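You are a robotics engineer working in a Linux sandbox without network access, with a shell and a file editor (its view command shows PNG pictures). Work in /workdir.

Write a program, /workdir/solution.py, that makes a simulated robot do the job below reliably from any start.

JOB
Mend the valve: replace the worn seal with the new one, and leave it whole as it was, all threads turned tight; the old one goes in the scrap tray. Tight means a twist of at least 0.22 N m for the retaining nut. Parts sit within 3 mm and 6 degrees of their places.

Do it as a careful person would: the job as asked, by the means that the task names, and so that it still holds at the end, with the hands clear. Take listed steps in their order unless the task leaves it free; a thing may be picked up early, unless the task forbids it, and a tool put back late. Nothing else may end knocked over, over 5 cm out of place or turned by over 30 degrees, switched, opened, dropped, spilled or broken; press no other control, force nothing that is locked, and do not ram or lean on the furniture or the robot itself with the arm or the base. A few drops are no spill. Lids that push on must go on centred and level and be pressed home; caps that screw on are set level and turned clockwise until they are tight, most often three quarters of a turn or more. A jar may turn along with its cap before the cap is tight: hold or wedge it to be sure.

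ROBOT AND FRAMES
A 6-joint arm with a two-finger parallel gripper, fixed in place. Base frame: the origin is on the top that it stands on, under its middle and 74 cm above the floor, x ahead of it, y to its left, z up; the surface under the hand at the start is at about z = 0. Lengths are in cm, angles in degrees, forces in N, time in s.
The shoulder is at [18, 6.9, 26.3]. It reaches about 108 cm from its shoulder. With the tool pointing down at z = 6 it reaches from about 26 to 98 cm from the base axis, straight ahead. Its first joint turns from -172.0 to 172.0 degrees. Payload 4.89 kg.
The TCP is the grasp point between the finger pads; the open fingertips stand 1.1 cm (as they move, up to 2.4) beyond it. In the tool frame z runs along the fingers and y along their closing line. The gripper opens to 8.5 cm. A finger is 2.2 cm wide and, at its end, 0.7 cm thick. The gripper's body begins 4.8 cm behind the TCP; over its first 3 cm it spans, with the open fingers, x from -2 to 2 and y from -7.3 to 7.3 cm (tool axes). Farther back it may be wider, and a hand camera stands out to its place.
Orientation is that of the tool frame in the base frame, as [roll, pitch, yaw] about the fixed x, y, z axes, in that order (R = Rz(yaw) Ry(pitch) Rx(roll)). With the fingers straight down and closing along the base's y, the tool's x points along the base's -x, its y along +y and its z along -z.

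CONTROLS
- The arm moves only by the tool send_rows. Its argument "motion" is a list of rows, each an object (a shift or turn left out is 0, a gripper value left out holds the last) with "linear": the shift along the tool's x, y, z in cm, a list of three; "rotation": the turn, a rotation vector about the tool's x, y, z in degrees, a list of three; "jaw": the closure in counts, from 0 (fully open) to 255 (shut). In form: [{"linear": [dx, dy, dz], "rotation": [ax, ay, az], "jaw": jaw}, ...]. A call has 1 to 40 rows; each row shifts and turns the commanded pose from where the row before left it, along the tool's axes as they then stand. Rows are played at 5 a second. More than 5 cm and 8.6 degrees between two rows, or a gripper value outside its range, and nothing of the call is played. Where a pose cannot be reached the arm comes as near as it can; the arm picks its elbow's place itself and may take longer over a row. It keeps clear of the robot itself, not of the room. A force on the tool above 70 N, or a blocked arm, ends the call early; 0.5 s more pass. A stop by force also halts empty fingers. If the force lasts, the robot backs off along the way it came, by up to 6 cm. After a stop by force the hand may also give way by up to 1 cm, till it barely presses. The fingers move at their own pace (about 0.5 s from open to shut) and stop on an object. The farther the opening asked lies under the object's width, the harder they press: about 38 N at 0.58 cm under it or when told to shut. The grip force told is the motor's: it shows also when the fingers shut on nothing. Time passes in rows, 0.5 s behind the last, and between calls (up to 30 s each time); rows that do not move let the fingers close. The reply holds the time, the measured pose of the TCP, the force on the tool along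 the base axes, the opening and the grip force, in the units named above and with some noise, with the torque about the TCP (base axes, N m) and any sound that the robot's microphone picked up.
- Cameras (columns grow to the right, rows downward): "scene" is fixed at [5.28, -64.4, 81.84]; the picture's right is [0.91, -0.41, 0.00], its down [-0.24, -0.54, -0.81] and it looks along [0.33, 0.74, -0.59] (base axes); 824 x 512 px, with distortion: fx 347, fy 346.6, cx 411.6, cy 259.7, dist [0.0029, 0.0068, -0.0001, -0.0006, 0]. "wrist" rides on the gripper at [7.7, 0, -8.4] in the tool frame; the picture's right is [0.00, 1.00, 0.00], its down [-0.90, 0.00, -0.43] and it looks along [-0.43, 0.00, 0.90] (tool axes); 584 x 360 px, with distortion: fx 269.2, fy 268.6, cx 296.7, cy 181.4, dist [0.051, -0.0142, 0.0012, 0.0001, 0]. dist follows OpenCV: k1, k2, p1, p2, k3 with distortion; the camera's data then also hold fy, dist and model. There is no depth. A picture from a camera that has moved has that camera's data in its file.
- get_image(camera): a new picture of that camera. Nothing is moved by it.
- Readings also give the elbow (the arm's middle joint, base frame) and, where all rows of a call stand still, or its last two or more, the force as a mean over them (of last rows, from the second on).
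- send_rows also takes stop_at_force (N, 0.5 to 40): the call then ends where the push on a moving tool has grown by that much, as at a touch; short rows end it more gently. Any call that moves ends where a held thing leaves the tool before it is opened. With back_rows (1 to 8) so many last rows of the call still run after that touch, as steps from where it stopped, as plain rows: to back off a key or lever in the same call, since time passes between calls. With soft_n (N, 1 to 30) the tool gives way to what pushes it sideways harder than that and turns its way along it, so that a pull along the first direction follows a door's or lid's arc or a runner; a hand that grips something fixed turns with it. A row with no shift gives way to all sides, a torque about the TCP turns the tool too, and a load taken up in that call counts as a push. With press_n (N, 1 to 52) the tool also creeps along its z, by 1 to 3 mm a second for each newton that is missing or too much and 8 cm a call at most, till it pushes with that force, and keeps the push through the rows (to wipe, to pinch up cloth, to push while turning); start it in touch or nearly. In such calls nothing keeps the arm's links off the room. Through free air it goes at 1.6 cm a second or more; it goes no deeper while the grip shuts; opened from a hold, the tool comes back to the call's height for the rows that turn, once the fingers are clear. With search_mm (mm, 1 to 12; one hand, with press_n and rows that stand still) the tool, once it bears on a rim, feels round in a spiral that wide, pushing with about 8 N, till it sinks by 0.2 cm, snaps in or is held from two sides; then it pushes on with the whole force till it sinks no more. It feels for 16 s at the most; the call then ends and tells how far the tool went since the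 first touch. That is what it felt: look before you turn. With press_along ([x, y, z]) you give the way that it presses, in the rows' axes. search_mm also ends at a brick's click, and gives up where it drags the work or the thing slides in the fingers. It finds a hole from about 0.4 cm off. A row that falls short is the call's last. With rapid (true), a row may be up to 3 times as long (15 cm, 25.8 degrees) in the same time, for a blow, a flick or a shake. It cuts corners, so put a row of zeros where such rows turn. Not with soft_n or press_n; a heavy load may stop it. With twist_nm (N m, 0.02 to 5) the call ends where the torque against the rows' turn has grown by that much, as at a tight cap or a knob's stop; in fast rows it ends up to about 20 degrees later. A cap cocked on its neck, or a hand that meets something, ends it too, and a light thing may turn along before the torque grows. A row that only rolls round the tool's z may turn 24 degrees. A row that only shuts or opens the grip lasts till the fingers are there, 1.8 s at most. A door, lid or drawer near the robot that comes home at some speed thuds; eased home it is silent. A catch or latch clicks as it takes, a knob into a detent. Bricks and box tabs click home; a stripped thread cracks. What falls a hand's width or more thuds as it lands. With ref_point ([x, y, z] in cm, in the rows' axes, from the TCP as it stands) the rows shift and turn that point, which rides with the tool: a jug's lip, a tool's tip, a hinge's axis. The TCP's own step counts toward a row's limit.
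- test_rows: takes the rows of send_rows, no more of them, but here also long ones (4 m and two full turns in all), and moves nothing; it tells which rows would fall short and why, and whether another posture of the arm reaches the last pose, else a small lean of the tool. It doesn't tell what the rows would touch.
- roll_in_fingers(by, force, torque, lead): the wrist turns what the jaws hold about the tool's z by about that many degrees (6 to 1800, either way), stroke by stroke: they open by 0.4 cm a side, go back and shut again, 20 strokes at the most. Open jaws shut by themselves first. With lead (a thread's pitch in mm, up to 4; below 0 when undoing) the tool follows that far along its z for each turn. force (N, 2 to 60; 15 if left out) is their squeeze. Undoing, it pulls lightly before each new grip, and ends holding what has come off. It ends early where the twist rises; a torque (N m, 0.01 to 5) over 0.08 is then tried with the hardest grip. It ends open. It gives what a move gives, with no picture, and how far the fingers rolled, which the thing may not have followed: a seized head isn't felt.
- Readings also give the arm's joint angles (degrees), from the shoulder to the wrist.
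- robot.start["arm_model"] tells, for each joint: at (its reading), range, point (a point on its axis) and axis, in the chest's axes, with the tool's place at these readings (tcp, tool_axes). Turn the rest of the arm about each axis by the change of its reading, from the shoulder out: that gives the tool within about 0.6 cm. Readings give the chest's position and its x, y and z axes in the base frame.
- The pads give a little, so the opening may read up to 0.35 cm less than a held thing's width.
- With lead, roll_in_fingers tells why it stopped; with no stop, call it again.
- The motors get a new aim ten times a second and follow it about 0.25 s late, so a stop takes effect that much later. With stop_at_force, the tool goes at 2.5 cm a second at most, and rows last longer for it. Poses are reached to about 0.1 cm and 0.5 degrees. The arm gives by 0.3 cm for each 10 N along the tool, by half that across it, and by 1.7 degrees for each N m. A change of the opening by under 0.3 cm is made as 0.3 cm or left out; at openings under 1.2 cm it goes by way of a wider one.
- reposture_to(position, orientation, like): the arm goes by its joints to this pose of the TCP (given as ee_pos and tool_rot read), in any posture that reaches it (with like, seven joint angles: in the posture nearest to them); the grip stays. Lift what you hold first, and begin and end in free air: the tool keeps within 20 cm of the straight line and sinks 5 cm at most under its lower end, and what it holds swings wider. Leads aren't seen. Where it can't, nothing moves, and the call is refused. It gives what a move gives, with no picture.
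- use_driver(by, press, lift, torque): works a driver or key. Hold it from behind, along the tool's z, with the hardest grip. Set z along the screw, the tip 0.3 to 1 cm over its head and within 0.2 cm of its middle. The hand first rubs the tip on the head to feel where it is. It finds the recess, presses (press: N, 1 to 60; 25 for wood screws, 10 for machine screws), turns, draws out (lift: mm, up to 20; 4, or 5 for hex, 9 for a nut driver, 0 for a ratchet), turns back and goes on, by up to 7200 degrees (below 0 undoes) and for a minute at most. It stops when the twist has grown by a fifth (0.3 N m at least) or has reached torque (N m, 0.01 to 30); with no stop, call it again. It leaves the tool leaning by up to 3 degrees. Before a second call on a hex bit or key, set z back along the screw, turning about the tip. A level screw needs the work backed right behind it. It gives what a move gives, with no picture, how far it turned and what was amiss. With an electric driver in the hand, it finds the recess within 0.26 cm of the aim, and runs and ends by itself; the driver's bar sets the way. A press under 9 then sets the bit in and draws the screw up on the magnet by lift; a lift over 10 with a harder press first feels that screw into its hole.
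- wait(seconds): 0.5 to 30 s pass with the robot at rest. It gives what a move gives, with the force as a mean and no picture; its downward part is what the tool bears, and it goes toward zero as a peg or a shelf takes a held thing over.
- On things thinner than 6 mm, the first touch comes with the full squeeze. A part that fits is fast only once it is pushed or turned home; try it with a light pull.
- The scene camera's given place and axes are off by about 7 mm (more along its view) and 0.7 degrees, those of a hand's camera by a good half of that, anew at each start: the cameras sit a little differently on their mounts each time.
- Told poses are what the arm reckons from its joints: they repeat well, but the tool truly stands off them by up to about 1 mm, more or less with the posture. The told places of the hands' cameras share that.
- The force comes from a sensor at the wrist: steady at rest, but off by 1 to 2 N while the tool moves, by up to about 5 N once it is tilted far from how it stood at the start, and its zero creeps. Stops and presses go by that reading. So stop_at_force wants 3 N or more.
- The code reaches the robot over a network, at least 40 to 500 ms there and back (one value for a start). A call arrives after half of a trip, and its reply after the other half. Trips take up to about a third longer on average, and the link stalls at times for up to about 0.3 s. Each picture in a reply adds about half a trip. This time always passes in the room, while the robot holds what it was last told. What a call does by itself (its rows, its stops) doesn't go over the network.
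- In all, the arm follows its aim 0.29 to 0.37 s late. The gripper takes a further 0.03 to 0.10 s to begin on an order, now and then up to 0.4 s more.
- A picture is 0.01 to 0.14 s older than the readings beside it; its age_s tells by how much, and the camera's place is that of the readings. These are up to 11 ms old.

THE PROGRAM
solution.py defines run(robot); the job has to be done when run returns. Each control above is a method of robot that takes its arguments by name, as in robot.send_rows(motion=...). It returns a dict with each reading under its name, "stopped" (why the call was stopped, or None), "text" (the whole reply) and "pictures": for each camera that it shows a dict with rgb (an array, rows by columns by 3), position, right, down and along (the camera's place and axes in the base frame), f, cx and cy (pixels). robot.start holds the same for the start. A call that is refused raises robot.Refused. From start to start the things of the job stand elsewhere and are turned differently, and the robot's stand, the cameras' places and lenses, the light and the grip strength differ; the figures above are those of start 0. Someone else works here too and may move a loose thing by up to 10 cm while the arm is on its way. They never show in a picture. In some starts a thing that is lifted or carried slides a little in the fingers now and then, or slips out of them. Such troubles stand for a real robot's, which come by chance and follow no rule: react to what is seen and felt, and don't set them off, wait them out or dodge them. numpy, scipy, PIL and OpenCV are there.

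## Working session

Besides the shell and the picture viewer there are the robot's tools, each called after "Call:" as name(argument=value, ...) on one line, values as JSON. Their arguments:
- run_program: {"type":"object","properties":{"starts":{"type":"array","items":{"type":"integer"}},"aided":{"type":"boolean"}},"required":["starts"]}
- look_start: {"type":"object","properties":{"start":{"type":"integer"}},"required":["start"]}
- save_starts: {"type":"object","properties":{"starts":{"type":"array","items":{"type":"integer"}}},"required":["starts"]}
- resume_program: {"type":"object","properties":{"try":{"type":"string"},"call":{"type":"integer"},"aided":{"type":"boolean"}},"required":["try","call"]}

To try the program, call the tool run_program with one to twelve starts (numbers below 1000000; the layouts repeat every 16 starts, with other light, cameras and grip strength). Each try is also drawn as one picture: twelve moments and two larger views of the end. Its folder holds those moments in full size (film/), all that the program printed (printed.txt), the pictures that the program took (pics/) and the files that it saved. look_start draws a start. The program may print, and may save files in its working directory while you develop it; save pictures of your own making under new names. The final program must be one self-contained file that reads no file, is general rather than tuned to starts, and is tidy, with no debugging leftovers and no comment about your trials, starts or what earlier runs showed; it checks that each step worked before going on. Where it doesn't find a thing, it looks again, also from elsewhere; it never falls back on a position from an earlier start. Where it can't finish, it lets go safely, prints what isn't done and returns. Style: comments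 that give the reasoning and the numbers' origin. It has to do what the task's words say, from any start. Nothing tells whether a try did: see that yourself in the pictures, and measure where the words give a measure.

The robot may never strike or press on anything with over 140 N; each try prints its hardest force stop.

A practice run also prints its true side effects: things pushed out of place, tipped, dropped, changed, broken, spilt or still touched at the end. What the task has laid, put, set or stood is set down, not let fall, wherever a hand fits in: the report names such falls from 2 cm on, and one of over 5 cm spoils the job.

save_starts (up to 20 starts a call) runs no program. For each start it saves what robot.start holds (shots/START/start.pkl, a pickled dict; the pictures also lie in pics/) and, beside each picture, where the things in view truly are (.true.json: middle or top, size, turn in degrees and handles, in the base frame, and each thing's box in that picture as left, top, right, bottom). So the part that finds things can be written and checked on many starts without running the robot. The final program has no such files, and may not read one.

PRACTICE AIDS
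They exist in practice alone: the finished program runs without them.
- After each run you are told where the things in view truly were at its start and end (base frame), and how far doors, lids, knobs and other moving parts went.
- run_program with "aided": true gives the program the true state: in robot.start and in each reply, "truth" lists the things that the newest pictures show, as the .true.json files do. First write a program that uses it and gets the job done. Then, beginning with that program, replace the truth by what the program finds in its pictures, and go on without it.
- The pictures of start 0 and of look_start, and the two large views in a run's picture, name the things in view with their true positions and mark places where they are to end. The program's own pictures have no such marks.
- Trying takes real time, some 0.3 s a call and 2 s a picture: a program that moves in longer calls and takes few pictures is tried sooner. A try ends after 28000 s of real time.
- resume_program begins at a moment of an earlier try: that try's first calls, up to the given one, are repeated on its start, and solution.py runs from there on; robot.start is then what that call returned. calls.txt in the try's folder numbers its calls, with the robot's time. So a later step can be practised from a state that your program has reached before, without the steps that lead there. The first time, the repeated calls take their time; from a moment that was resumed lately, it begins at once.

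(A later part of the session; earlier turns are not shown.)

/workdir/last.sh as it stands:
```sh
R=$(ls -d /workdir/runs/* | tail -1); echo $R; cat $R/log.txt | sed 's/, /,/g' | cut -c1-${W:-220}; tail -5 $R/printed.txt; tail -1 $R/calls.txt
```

View /workdir/v/base7230.png

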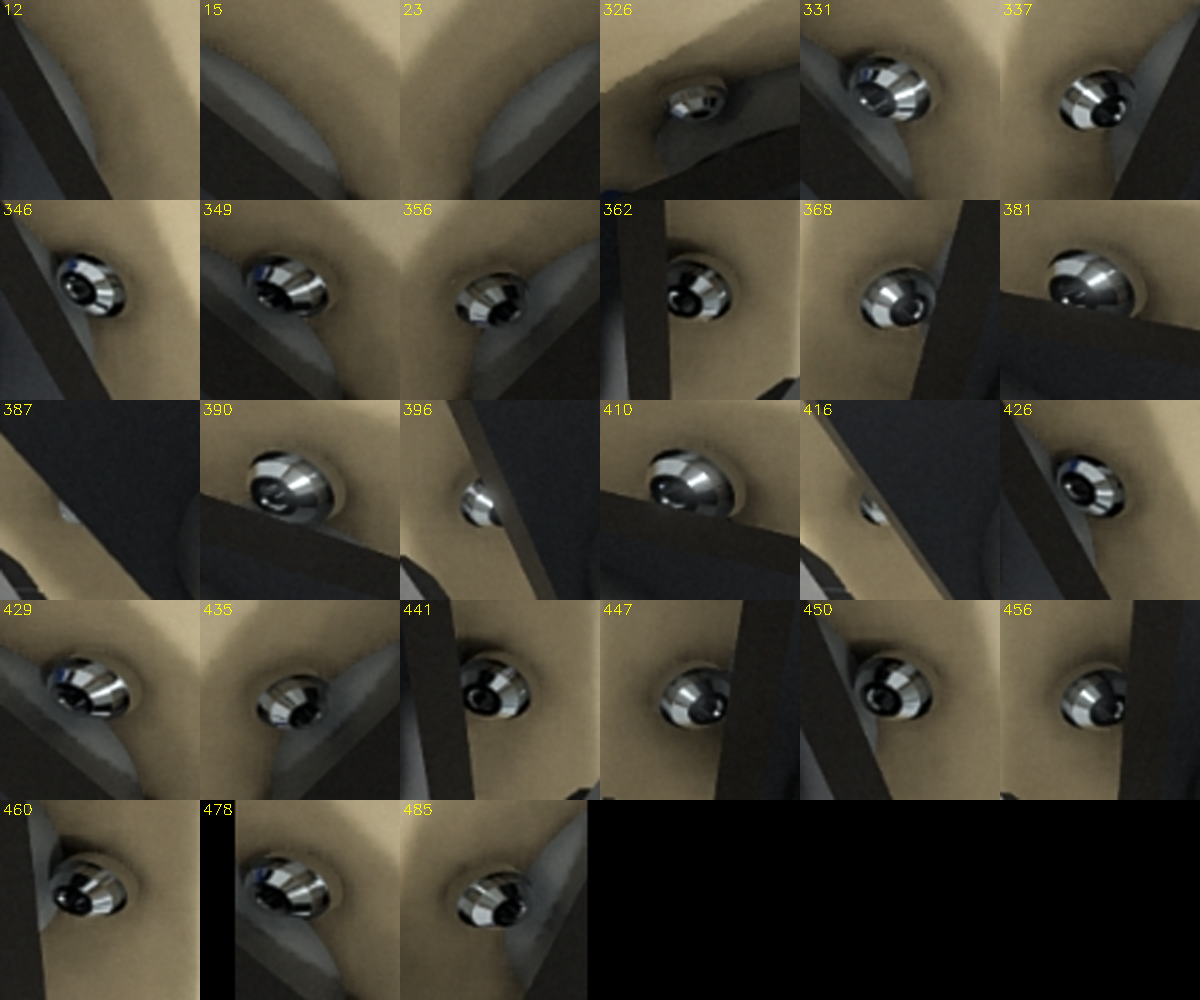

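Call:
run_program(starts=[30004,31014,32015,33021,34000,35009,36002,37011,38005,39015,40008,41002], aided=false)

```text
start 30004: the program ran to its end; ended at 834 s after 285 calls; force stops 0; side effects: none; picture: runs/045_start30004/film.png
truly, at the start (base frame, cm): new seal middle [62.9, 2.4, 0.8], turned -66.0 degrees; piston middle [50.0, -3.2, 9.2], turned 0.0 degrees; float middle [50.0, -3.2, 13.6], turned 0.0 degrees; retaining nut middle [50.0, -3.2, 16.7], turned 0.0 degrees; flush button middle [50.0, -3.2, 20.0], turned 0.0 degrees; worn seal middle [50.0, -3.2, 5.8], turned 0.0 degrees; valve scrap top [75.2, -15.3, 0.4], turned -7.0 degrees
truly, at the end (base frame, cm): new seal middle [50.0, -3.2, 5.8], turned -124.0 degrees; piston middle [49.9, -3.3, 9.2], turned -2.0 degrees; float middle [50.1, -3.2, 13.6], turned 30.0 degrees; retaining nut middle [50.0, -3.2, 16.7], turned 63.0 degrees; flush button middle [50.0, -3.2, 20.0], turned 0.0 degrees; worn seal middle [75.1, -15.4, 1.2], turned 60.0 degrees; valve scrap top [75.2, -15.3, 0.4], turned -7.0 degrees
The valve is whole on its new seal, the nut is tight, and the worn seal lies in the scrap tray.

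start 31014: the program ran to its end; ended at 852 s after 322 calls; force stops 0; side effects: none; picture: runs/045_start31014/film.png
truly, at the start (base frame, cm): new seal middle [29.4, 52.2, 0.8], turned 117.0 degrees; piston middle [23.5, 40.2, 9.2], turned 45.0 degrees; float middle [23.5, 40.2, 13.6], turned 45.0 degrees; retaining nut middle [23.5, 40.2, 16.7], turned 45.0 degrees; flush button middle [23.5, 40.2, 20.0], turned 45.0 degrees; worn seal middle [23.5, 40.2, 5.8], turned 45.0 degrees; valve scrap top [49.7, 53.5, 0.4], turned 50.0 degrees
truly, at the end (base frame, cm): new seal middle [23.5, 40.1, 5.8], turned 110.0 degrees; piston middle [23.5, 40.1, 9.2], turned 45.0 degrees; float middle [23.5, 40.1, 13.6], turned 47.0 degrees; retaining nut middle [23.5, 40.2, 16.8], turned 160.0 degrees; flush button middle [23.5, 40.2, 20.0], turned 46.0 degrees; worn seal middle [49.7, 53.3, 1.2], turned 49.0 degrees; valve scrap top [49.7, 53.5, 0.4], turned 50.0 degrees
retaining nut: the fingers did not close on it; trying again
The valve is whole on its new seal, the nut is tight, and the worn seal lies in the scrap tray.

start 32015: the program ran to its end; ended at 1104 s after 390 calls; force stops 0; side effects: none; picture: runs/045_start32015/film.png
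truly, at the start (base frame, cm): new seal middle [72.8, 0.2, 0.8], turned -104.0 degrees; piston middle [55.0, 1.8, 9.2], turned 0.0 degrees; float middle [55.0, 1.8, 13.6], turned 0.0 degrees; retaining nut middle [55.0, 1.8, 16.7], turned 0.0 degrees; flush button middle [55.0, 1.8, 20.0], turned 0.0 degrees; worn seal middle [55.0, 1.8, 5.8], turned 0.0 degrees; valve scrap top [90.3, -2.2, 0.4], turned -21.0 degrees
truly, at the end (base frame, cm): new seal middle [55.0, 1.8, 5.8], turned -112.0 degrees; piston middle [54.9, 1.8, 9.2], turned -4.0 degrees; float middle [55.0, 1.8, 13.6], turned -11.0 degrees; retaining nut middle [55.0, 1.8, 16.8], turned 68.0 degrees; flush button middle [55.0, 1.8, 20.0], turned 135.0 degrees; worn seal middle [90.3, -2.2, 1.2], turned -30.0 degrees; valve scrap top [90.3, -2.2, 0.4], turned -21.0 degrees
flush button: it slipped out of the fingers; trying again
The valve is whole on its new seal, the nut is tight, and the worn seal lies in the scrap tray.

start 33021: the program ran to its end; ended at 840 s after 288 calls; force stops 0; side effects: none; picture: runs/045_start33021/film.png
truly, at the start (base frame, cm): new seal middle [67.7, -9.1, 0.8], turned -92.0 degrees; piston middle [55.0, -8.2, 9.2], turned 0.0 degrees; float middle [55.0, -8.2, 13.6], turned 0.0 degrees; retaining nut middle [55.0, -8.2, 16.7], turned 0.0 degrees; flush button middle [55.0, -8.2, 20.0], turned 0.0 degrees; worn seal middle [55.0, -8.2, 5.8], turned 0.0 degrees; valve scrap top [80.8, -16.1, 0.4], turned 33.0 degrees
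truly, at the end (base frame, cm): new seal middle [55.0, -8.2, 5.8], turned -132.0 degrees; piston middle [54.9, -8.2, 9.2], turned -2.0 degrees; float middle [55.0, -8.2, 13.6], turned -19.0 degrees; retaining nut middle [55.0, -8.2, 16.7], turned 58.0 degrees; flush button middle [55.0, -8.2, 20.0], turned 1.0 degrees; worn seal middle [80.7, -16.2, 1.2], turned 34.0 degrees; valve scrap top [80.8, -16.1, 0.4], turned 33.0 degrees
piston: it is no longer where it was seen; trying again
The valve is whole on its new seal, the nut is tight, and the worn seal lies in the scrap tray.

start 34000: the program ran to its end; ended at 973 s after 315 calls; force stops 0; side effects: none; picture: runs/045_start34000/film.png
truly, at the start (base frame, cm): new seal middle [65.3, -32.8, 0.8], turned 51.0 degrees; piston middle [54.3, -23.5, 9.2], turned -45.0 degrees; float middle [54.3, -23.5, 13.6], turned -45.0 degrees; retaining nut middle [54.3, -23.5, 16.7], turned -45.0 degrees; flush button middle [54.3, -23.5, 20.0], turned -45.0 degrees; worn seal middle [54.3, -23.5, 5.8], turned -45.0 degrees; valve scrap top [78.5, -43.2, 0.4], turned -44.0 degrees; leaflet middle [75.4, -10.2, 13.3], turned -40.0 degrees
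truly, at the end (base frame, cm): new seal middle [54.3, -23.5, 5.8], turned 54.0 degrees; piston middle [54.3, -23.4, 9.2], turned -76.0 degrees; float middle [54.4, -23.5, 13.6], turned -108.0 degrees; retaining nut middle [54.3, -23.5, 16.8], turned 28.0 degrees; flush button middle [54.3, -23.5, 20.0], turned -56.0 degrees; worn seal middle [78.5, -43.2, 1.2], turned -52.0 degrees; valve scrap top [78.5, -43.2, 0.4], turned -44.0 degrees
float: it slipped out of the fingers; trying again
The valve is whole on its new seal, the nut is tight, and the worn seal lies in the scrap tray.

start 35009: the program ran to its end; ended at 852 s after 285 calls; force stops 0; side effects: none; picture: runs/045_start35009/film.png
truly, at the start (base frame, cm): new seal middle [72.7, 1.6, 0.8], turned 11.0 degrees; piston middle [55.0, 6.8, 9.2], turned 0.0 degrees; float middle [55.0, 6.8, 13.6], turned 0.0 degrees; retaining nut middle [55.0, 6.8, 16.7], turned 0.0 degrees; flush button middle [55.0, 6.8, 20.0], turned 0.0 degrees; worn seal middle [55.0, 6.8, 5.8], turned 0.0 degrees; valve scrap top [85.0, 13.6, 0.4], turned -25.0 degrees
truly, at the end (base frame, cm): new seal middle [55.0, 6.8, 5.8], turned 47.0 degrees; piston middle [55.0, 6.7, 9.2], turned 10.0 degrees; float middle [55.1, 6.8, 13.6], turned 10.0 degrees; retaining nut middle [55.0, 6.8, 16.8], turned 39.0 degrees; flush button middle [55.0, 6.8, 20.0], turned 1.0 degrees; worn seal middle [85.2, 13.5, 1.2], turned 56.0 degrees; valve scrap top [85.1, 13.6, 0.4], turned -25.0 degrees
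The valve is whole on its new seal, the nut is tight, and the worn seal lies in the scrap tray.

start 36002: the program ran to its end; ended at 868 s after 322 calls; force stops 0; side effects: none; picture: runs/045_start36002/film.png
truly, at the start (base frame, cm): new seal middle [73.9, 3.7, 0.8], turned -126.0 degrees; piston middle [55.0, 6.8, 9.2], turned 0.0 degrees; float middle [55.0, 6.8, 13.6], turned 0.0 degrees; retaining nut middle [55.0, 6.8, 16.7], turned 0.0 degrees; flush button middle [55.0, 6.8, 20.0], turned 0.0 degrees; worn seal middle [55.0, 6.8, 5.8], turned 0.0 degrees; valve scrap top [90.5, 6.6, 0.4], turned 16.0 degrees; leaflet middle [57.7, 28.7, 13.3], turned -8.0 degrees
truly, at the end (base frame, cm): new seal middle [55.0, 6.8, 5.8], turned -152.0 degrees; piston middle [55.0, 6.8, 9.2], turned -10.0 degrees; float middle [55.0, 6.9, 13.6], turned -37.0 degrees; retaining nut middle [55.0, 6.8, 16.8], turned 60.0 degrees; flush button middle [55.0, 6.8, 20.0], turned 10.0 degrees; worn seal middle [90.5, 6.6, 1.2], turned -14.0 degrees; valve scrap top [90.6, 6.6, 0.4], turned 16.0 degrees; leaflet middle [57.7, 28.7, 13.3], turned -8.0 degrees
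float: it slipped out of the fingers; trying again
The valve is whole on its new seal, the nut is tight, and the worn seal lies in the scrap tray.

start 37011: the program ran to its end; ended at 955 s after 358 calls; force stops 0; side effects: none; picture: runs/045_start37011/film.png
truly, at the start (base frame, cm): new seal middle [76.8, 4.2, 0.8], turned -28.0 degrees; piston middle [55.0, -3.2, 9.2], turned 0.0 degrees; float middle [55.0, -3.2, 13.6], turned 0.0 degrees; retaining nut middle [55.0, -3.2, 16.7], turned 0.0 degrees; flush button middle [55.0, -3.2, 20.0], turned 0.0 degrees; worn seal middle [55.0, -3.2, 5.8], turned 0.0 degrees; valve scrap top [83.3, -13.2, 0.4], turned 5.0 degrees
truly, at the end (base frame, cm): new seal middle [55.0, -3.2, 5.8], turned -5.0 degrees; piston middle [55.0, -3.2, 9.2], turned 10.0 degrees; float middle [55.1, -3.1, 13.6], turned 1.0 degrees; retaining nut middle [55.0, -3.2, 16.7], turned 34.0 degrees; flush button middle [55.0, -3.2, 20.0], turned -21.0 degrees; worn seal middle [83.1, -13.3, 1.2], turned -18.0 degrees; valve scrap top [83.3, -13.2, 0.4], turned 5.0 degrees
flush button: it slipped out of the fingers; trying again
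The valve is whole on its new seal, the nut is tight, and the worn seal lies in the scrap tray.

start 38005: the program ran to its end; ended at 872 s after 298 calls; force stops 0; side effects: none; picture: runs/045_start38005/film.png
truly, at the start (base frame, cm): new seal middle [67.9, -8.6, 0.8], turned -121.0 degrees; piston middle [50.0, -3.2, 9.2], turned 0.0 degrees; float middle [50.0, -3.2, 13.6], turned 0.0 degrees; retaining nut middle [50.0, -3.2, 16.7], turned 0.0 degrees; flush button middle [50.0, -3.2, 20.0], turned 0.0 degrees; worn seal middle [50.0, -3.2, 5.8], turned 0.0 degrees; valve scrap top [83.8, -6.3, 0.4], turned -2.0 degrees; leaflet middle [45.1, 22.9, 13.3], turned -4.0 degrees
truly, at the end (base frame, cm): new seal middle [50.0, -3.3, 5.8], turned -118.0 degrees; piston middle [50.0, -3.3, 9.2], turned -3.0 degrees; float middle [50.0, -3.3, 13.6], turned 19.0 degrees; retaining nut middle [50.0, -3.2, 16.7], turned 59.0 degrees; flush button middle [50.0, -3.2, 20.0], turned 20.0 degrees; worn seal middle [83.8, -6.4, 1.2], turned 29.0 degrees; valve scrap top [83.8, -6.3, 0.4], turned -2.0 degrees
float: it is no longer where it was seen; trying again
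The valve is whole on its new seal, the nut is tight, and the worn seal lies in the scrap tray.

start 39015: the program ran to its end; ended at 898 s after 304 calls; force stops 0; side effects: none; picture: runs/045_start39015/film.png
truly, at the start (base frame, cm): new seal middle [76.1, 5.3, 0.8], turned -74.0 degrees; piston middle [60.0, 6.8, 9.2], turned 0.0 degrees; float middle [60.0, 6.8, 13.6], turned 0.0 degrees; retaining nut middle [60.0, 6.8, 16.7], turned 0.0 degrees; flush button middle [60.0, 6.8, 20.0], turned 0.0 degrees; worn seal middle [60.0, 6.8, 5.8], turned 0.0 degrees; valve scrap top [91.0, 9.0, 0.4], turned -148.0 degrees; leaflet middle [61.1, 31.0, 13.3], turned 2.0 degrees
truly, at the end (base frame, cm): new seal middle [60.0, 6.8, 5.8], turned -52.0 degrees; piston middle [60.1, 6.7, 9.2], turned 52.0 degrees; float middle [60.1, 6.8, 13.6], turned 0.0 degrees; retaining nut middle [60.0, 6.8, 16.7], turned 47.0 degrees; flush button middle [60.0, 6.8, 20.0], turned -20.0 degrees; worn seal middle [91.0, 9.0, 1.2], turned -13.0 degrees; valve scrap top [91.1, 9.0, 0.4], turned -148.0 degrees
retaining nut: the fingers did not close on it; trying again
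The valve is whole on its new seal, the nut is tight, and the worn seal lies in the scrap tray.

start 40008: the program ran to its end; ended at 852 s after 285 calls; force stops 0; side effects: none; picture: runs/045_start40008/film.png
truly, at the start (base frame, cm): new seal middle [74.3, 20.4, 0.8], turned -92.0 degrees; piston middle [60.0, 16.8, 9.2], turned 0.0 degrees; float middle [60.0, 16.8, 13.6], turned 0.0 degrees; retaining nut middle [60.0, 16.8, 16.7], turned 0.0 degrees; flush button middle [60.0, 16.8, 20.0], turned 0.0 degrees; worn seal middle [60.0, 16.8, 5.8], turned 0.0 degrees; valve scrap top [77.9, 6.2, 0.4], turned 88.0 degrees
truly, at the end (base frame, cm): new seal middle [60.1, 16.8, 5.8], turned -53.0 degrees; piston middle [60.1, 16.8, 9.2], turned 11.0 degrees; float middle [60.1, 16.8, 13.6], turned 20.0 degrees; retaining nut middle [60.0, 16.8, 16.7], turned 52.0 degrees; flush button middle [60.0, 16.8, 20.0], turned -11.0 degrees; worn seal middle [78.0, 6.2, 1.2], turned 17.0 degrees; valve scrap top [77.9, 6.2, 0.4], turned 88.0 degrees; scrap tray middle [77.9, 6.2, 1.1], turned 88.0 degrees
The valve is whole on its new seal, the nut is tight, and the worn seal lies in the scrap tray.

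start 41002: the program ran to its end; ended at 919 s after 330 calls; force stops 0; side effects: none; picture: runs/045_start41002/film.png
truly, at the start (base frame, cm): new seal middle [48.6, -40.3, 0.8], turned 173.0 degrees; piston middle [40.2, -30.5, 9.2], turned -45.0 degrees; float middle [40.2, -30.5, 13.6], turned -45.0 degrees; retaining nut middle [40.2, -30.5, 16.7], turned -45.0 degrees; flush button middle [40.2, -30.5, 20.0], turned -45.0 degrees; worn seal middle [40.2, -30.5, 5.8], turned -45.0 degrees; valve scrap top [62.6, -51.2, 0.4], turned -67.0 degrees
truly, at the end (base frame, cm): new seal middle [40.1, -30.6, 5.8], turned 106.0 degrees; piston middle [40.2, -30.6, 9.2], turned -46.0 degrees; float middle [40.1, -30.6, 13.6], turned -5.0 degrees; retaining nut middle [40.2, -30.5, 16.7], turned 26.0 degrees; flush button middle [40.2, -30.5, 20.0], turned -56.0 degrees; worn seal middle [62.7, -51.4, 1.2], turned 16.0 degrees; valve scrap top [62.6, -51.2, 0.4], turned -67.0 degrees
float: it slipped out of the fingers; trying again
The valve is whole on its new seal, the nut is tight, and the worn seal lies in the scrap tray.
```

```bash
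cd /workdir && cmp main.py solution.py && for d in runs/04[345]_*; do cmp -s $d/solution.py solution.py || echo "differs $d"; done; ls -d runs/04[345]_* | wc -l; grep -H -v "valve is whole" runs/04[345]_*/printed.txt | sed 's/runs\///; s/\/printed.txt//'; python3 - <<'E'
import glob,cv2,json,numpy as np
fs=[f for f in sorted(glob.glob('runs/043_start219/pics/*_wrist.png')) if 135<int(f.split('/')[-1][:3])<185][:9]
t=[cv2.putText(cv2.resize(cv2.imread(f),None,fx=.6,fy=.6),f.split('/')[-1][:3],(3,15),0,.5,(0,255,255)) for f in fs]
t+=[t[0]*0]*(9-len(t)); cv2.imwrite('v/s219.png',np.vstack([np.hstack(t[i:i+3]) for i in (0,3,6)]))
E
```

```text
36
043_start219:new seal: the fingers are empty; trying again
044_start10233:retaining nut: it is no longer where it was seen; trying again
044_start5228:piston: it is no longer where it was seen; trying again
044_start7230:flush button: the fingers did not close on it; trying again
044_start7230:flush button: it slipped out of the fingers; trying again
044_start7230:Stopped: the flush button is nowhere to be seen. Not done: put on the flush button.
044_start8231:float: it slipped out of the fingers; trying again
044_start8231:new seal: it has slid in the fingers; trying again
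044_start8231:piston: it slipped out of the fingers; trying again
045_start31014:retaining nut: the fingers did not close on it; trying again
045_start32015:flush button: it slipped out of the fingers; trying again
045_start33021:piston: it is no longer where it was seen; trying again
045_start34000:float: it slipped out of the fingers; trying again
045_start36002:float: it slipped out of the fingers; trying again
045_start37011:flush button: it slipped out of the fingers; trying again
045_start38005:float: it is no longer where it was seen; trying again
045_start39015:retaining nut: the fingers did not close on it; trying again
045_start41002:float: it slipped out of the fingers; trying again
```

View /workdir/v/s219.png

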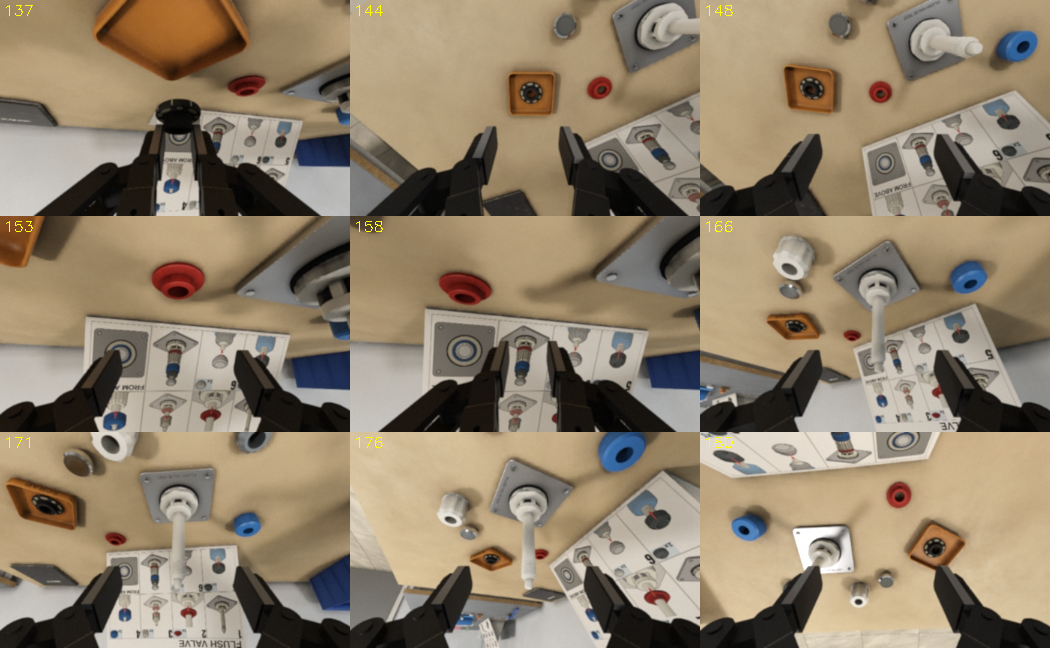

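View /workdir/runs/045_start32015/film.png

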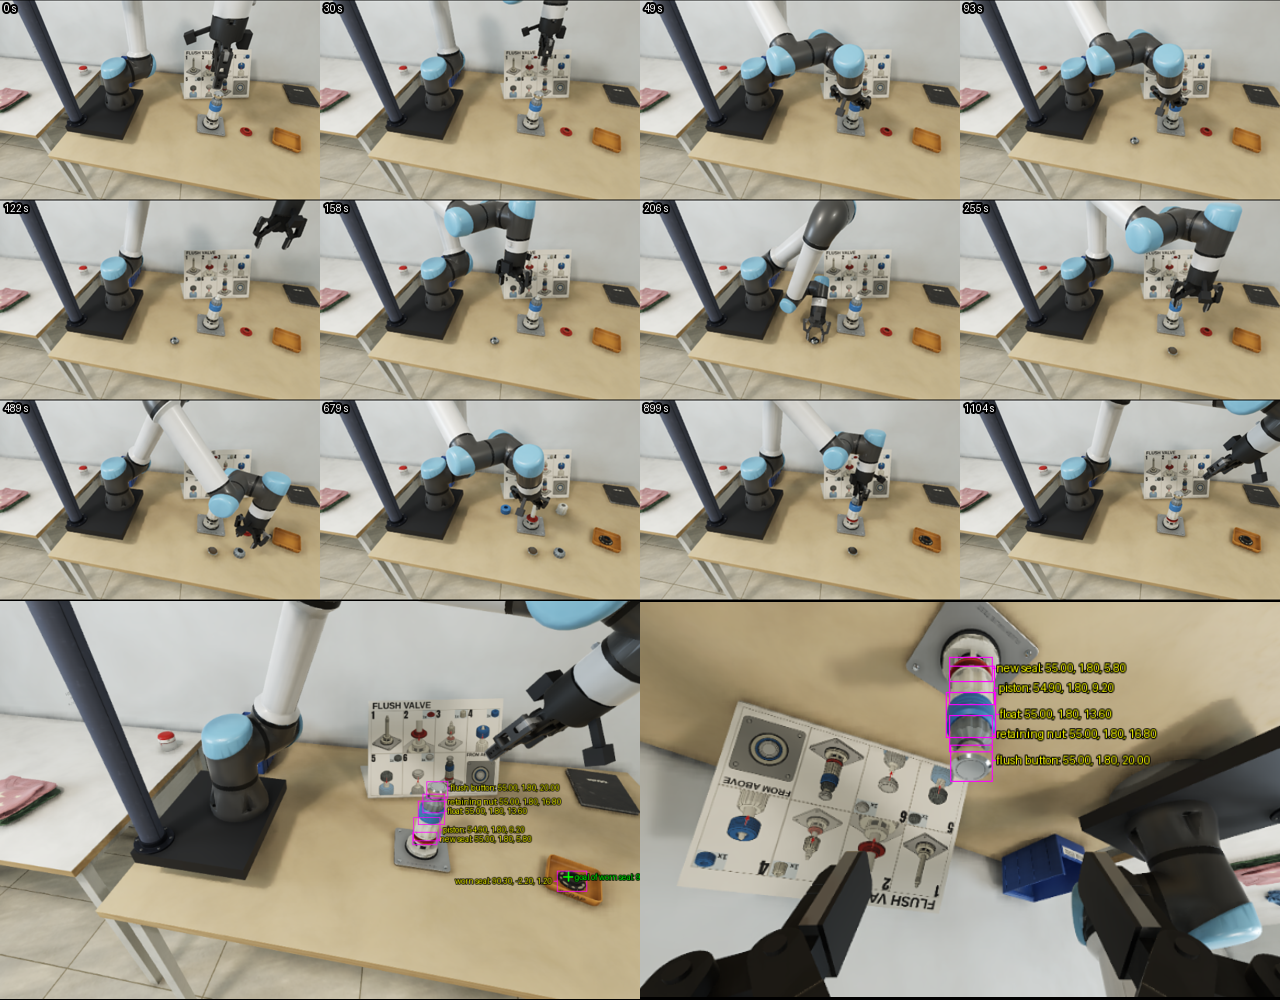

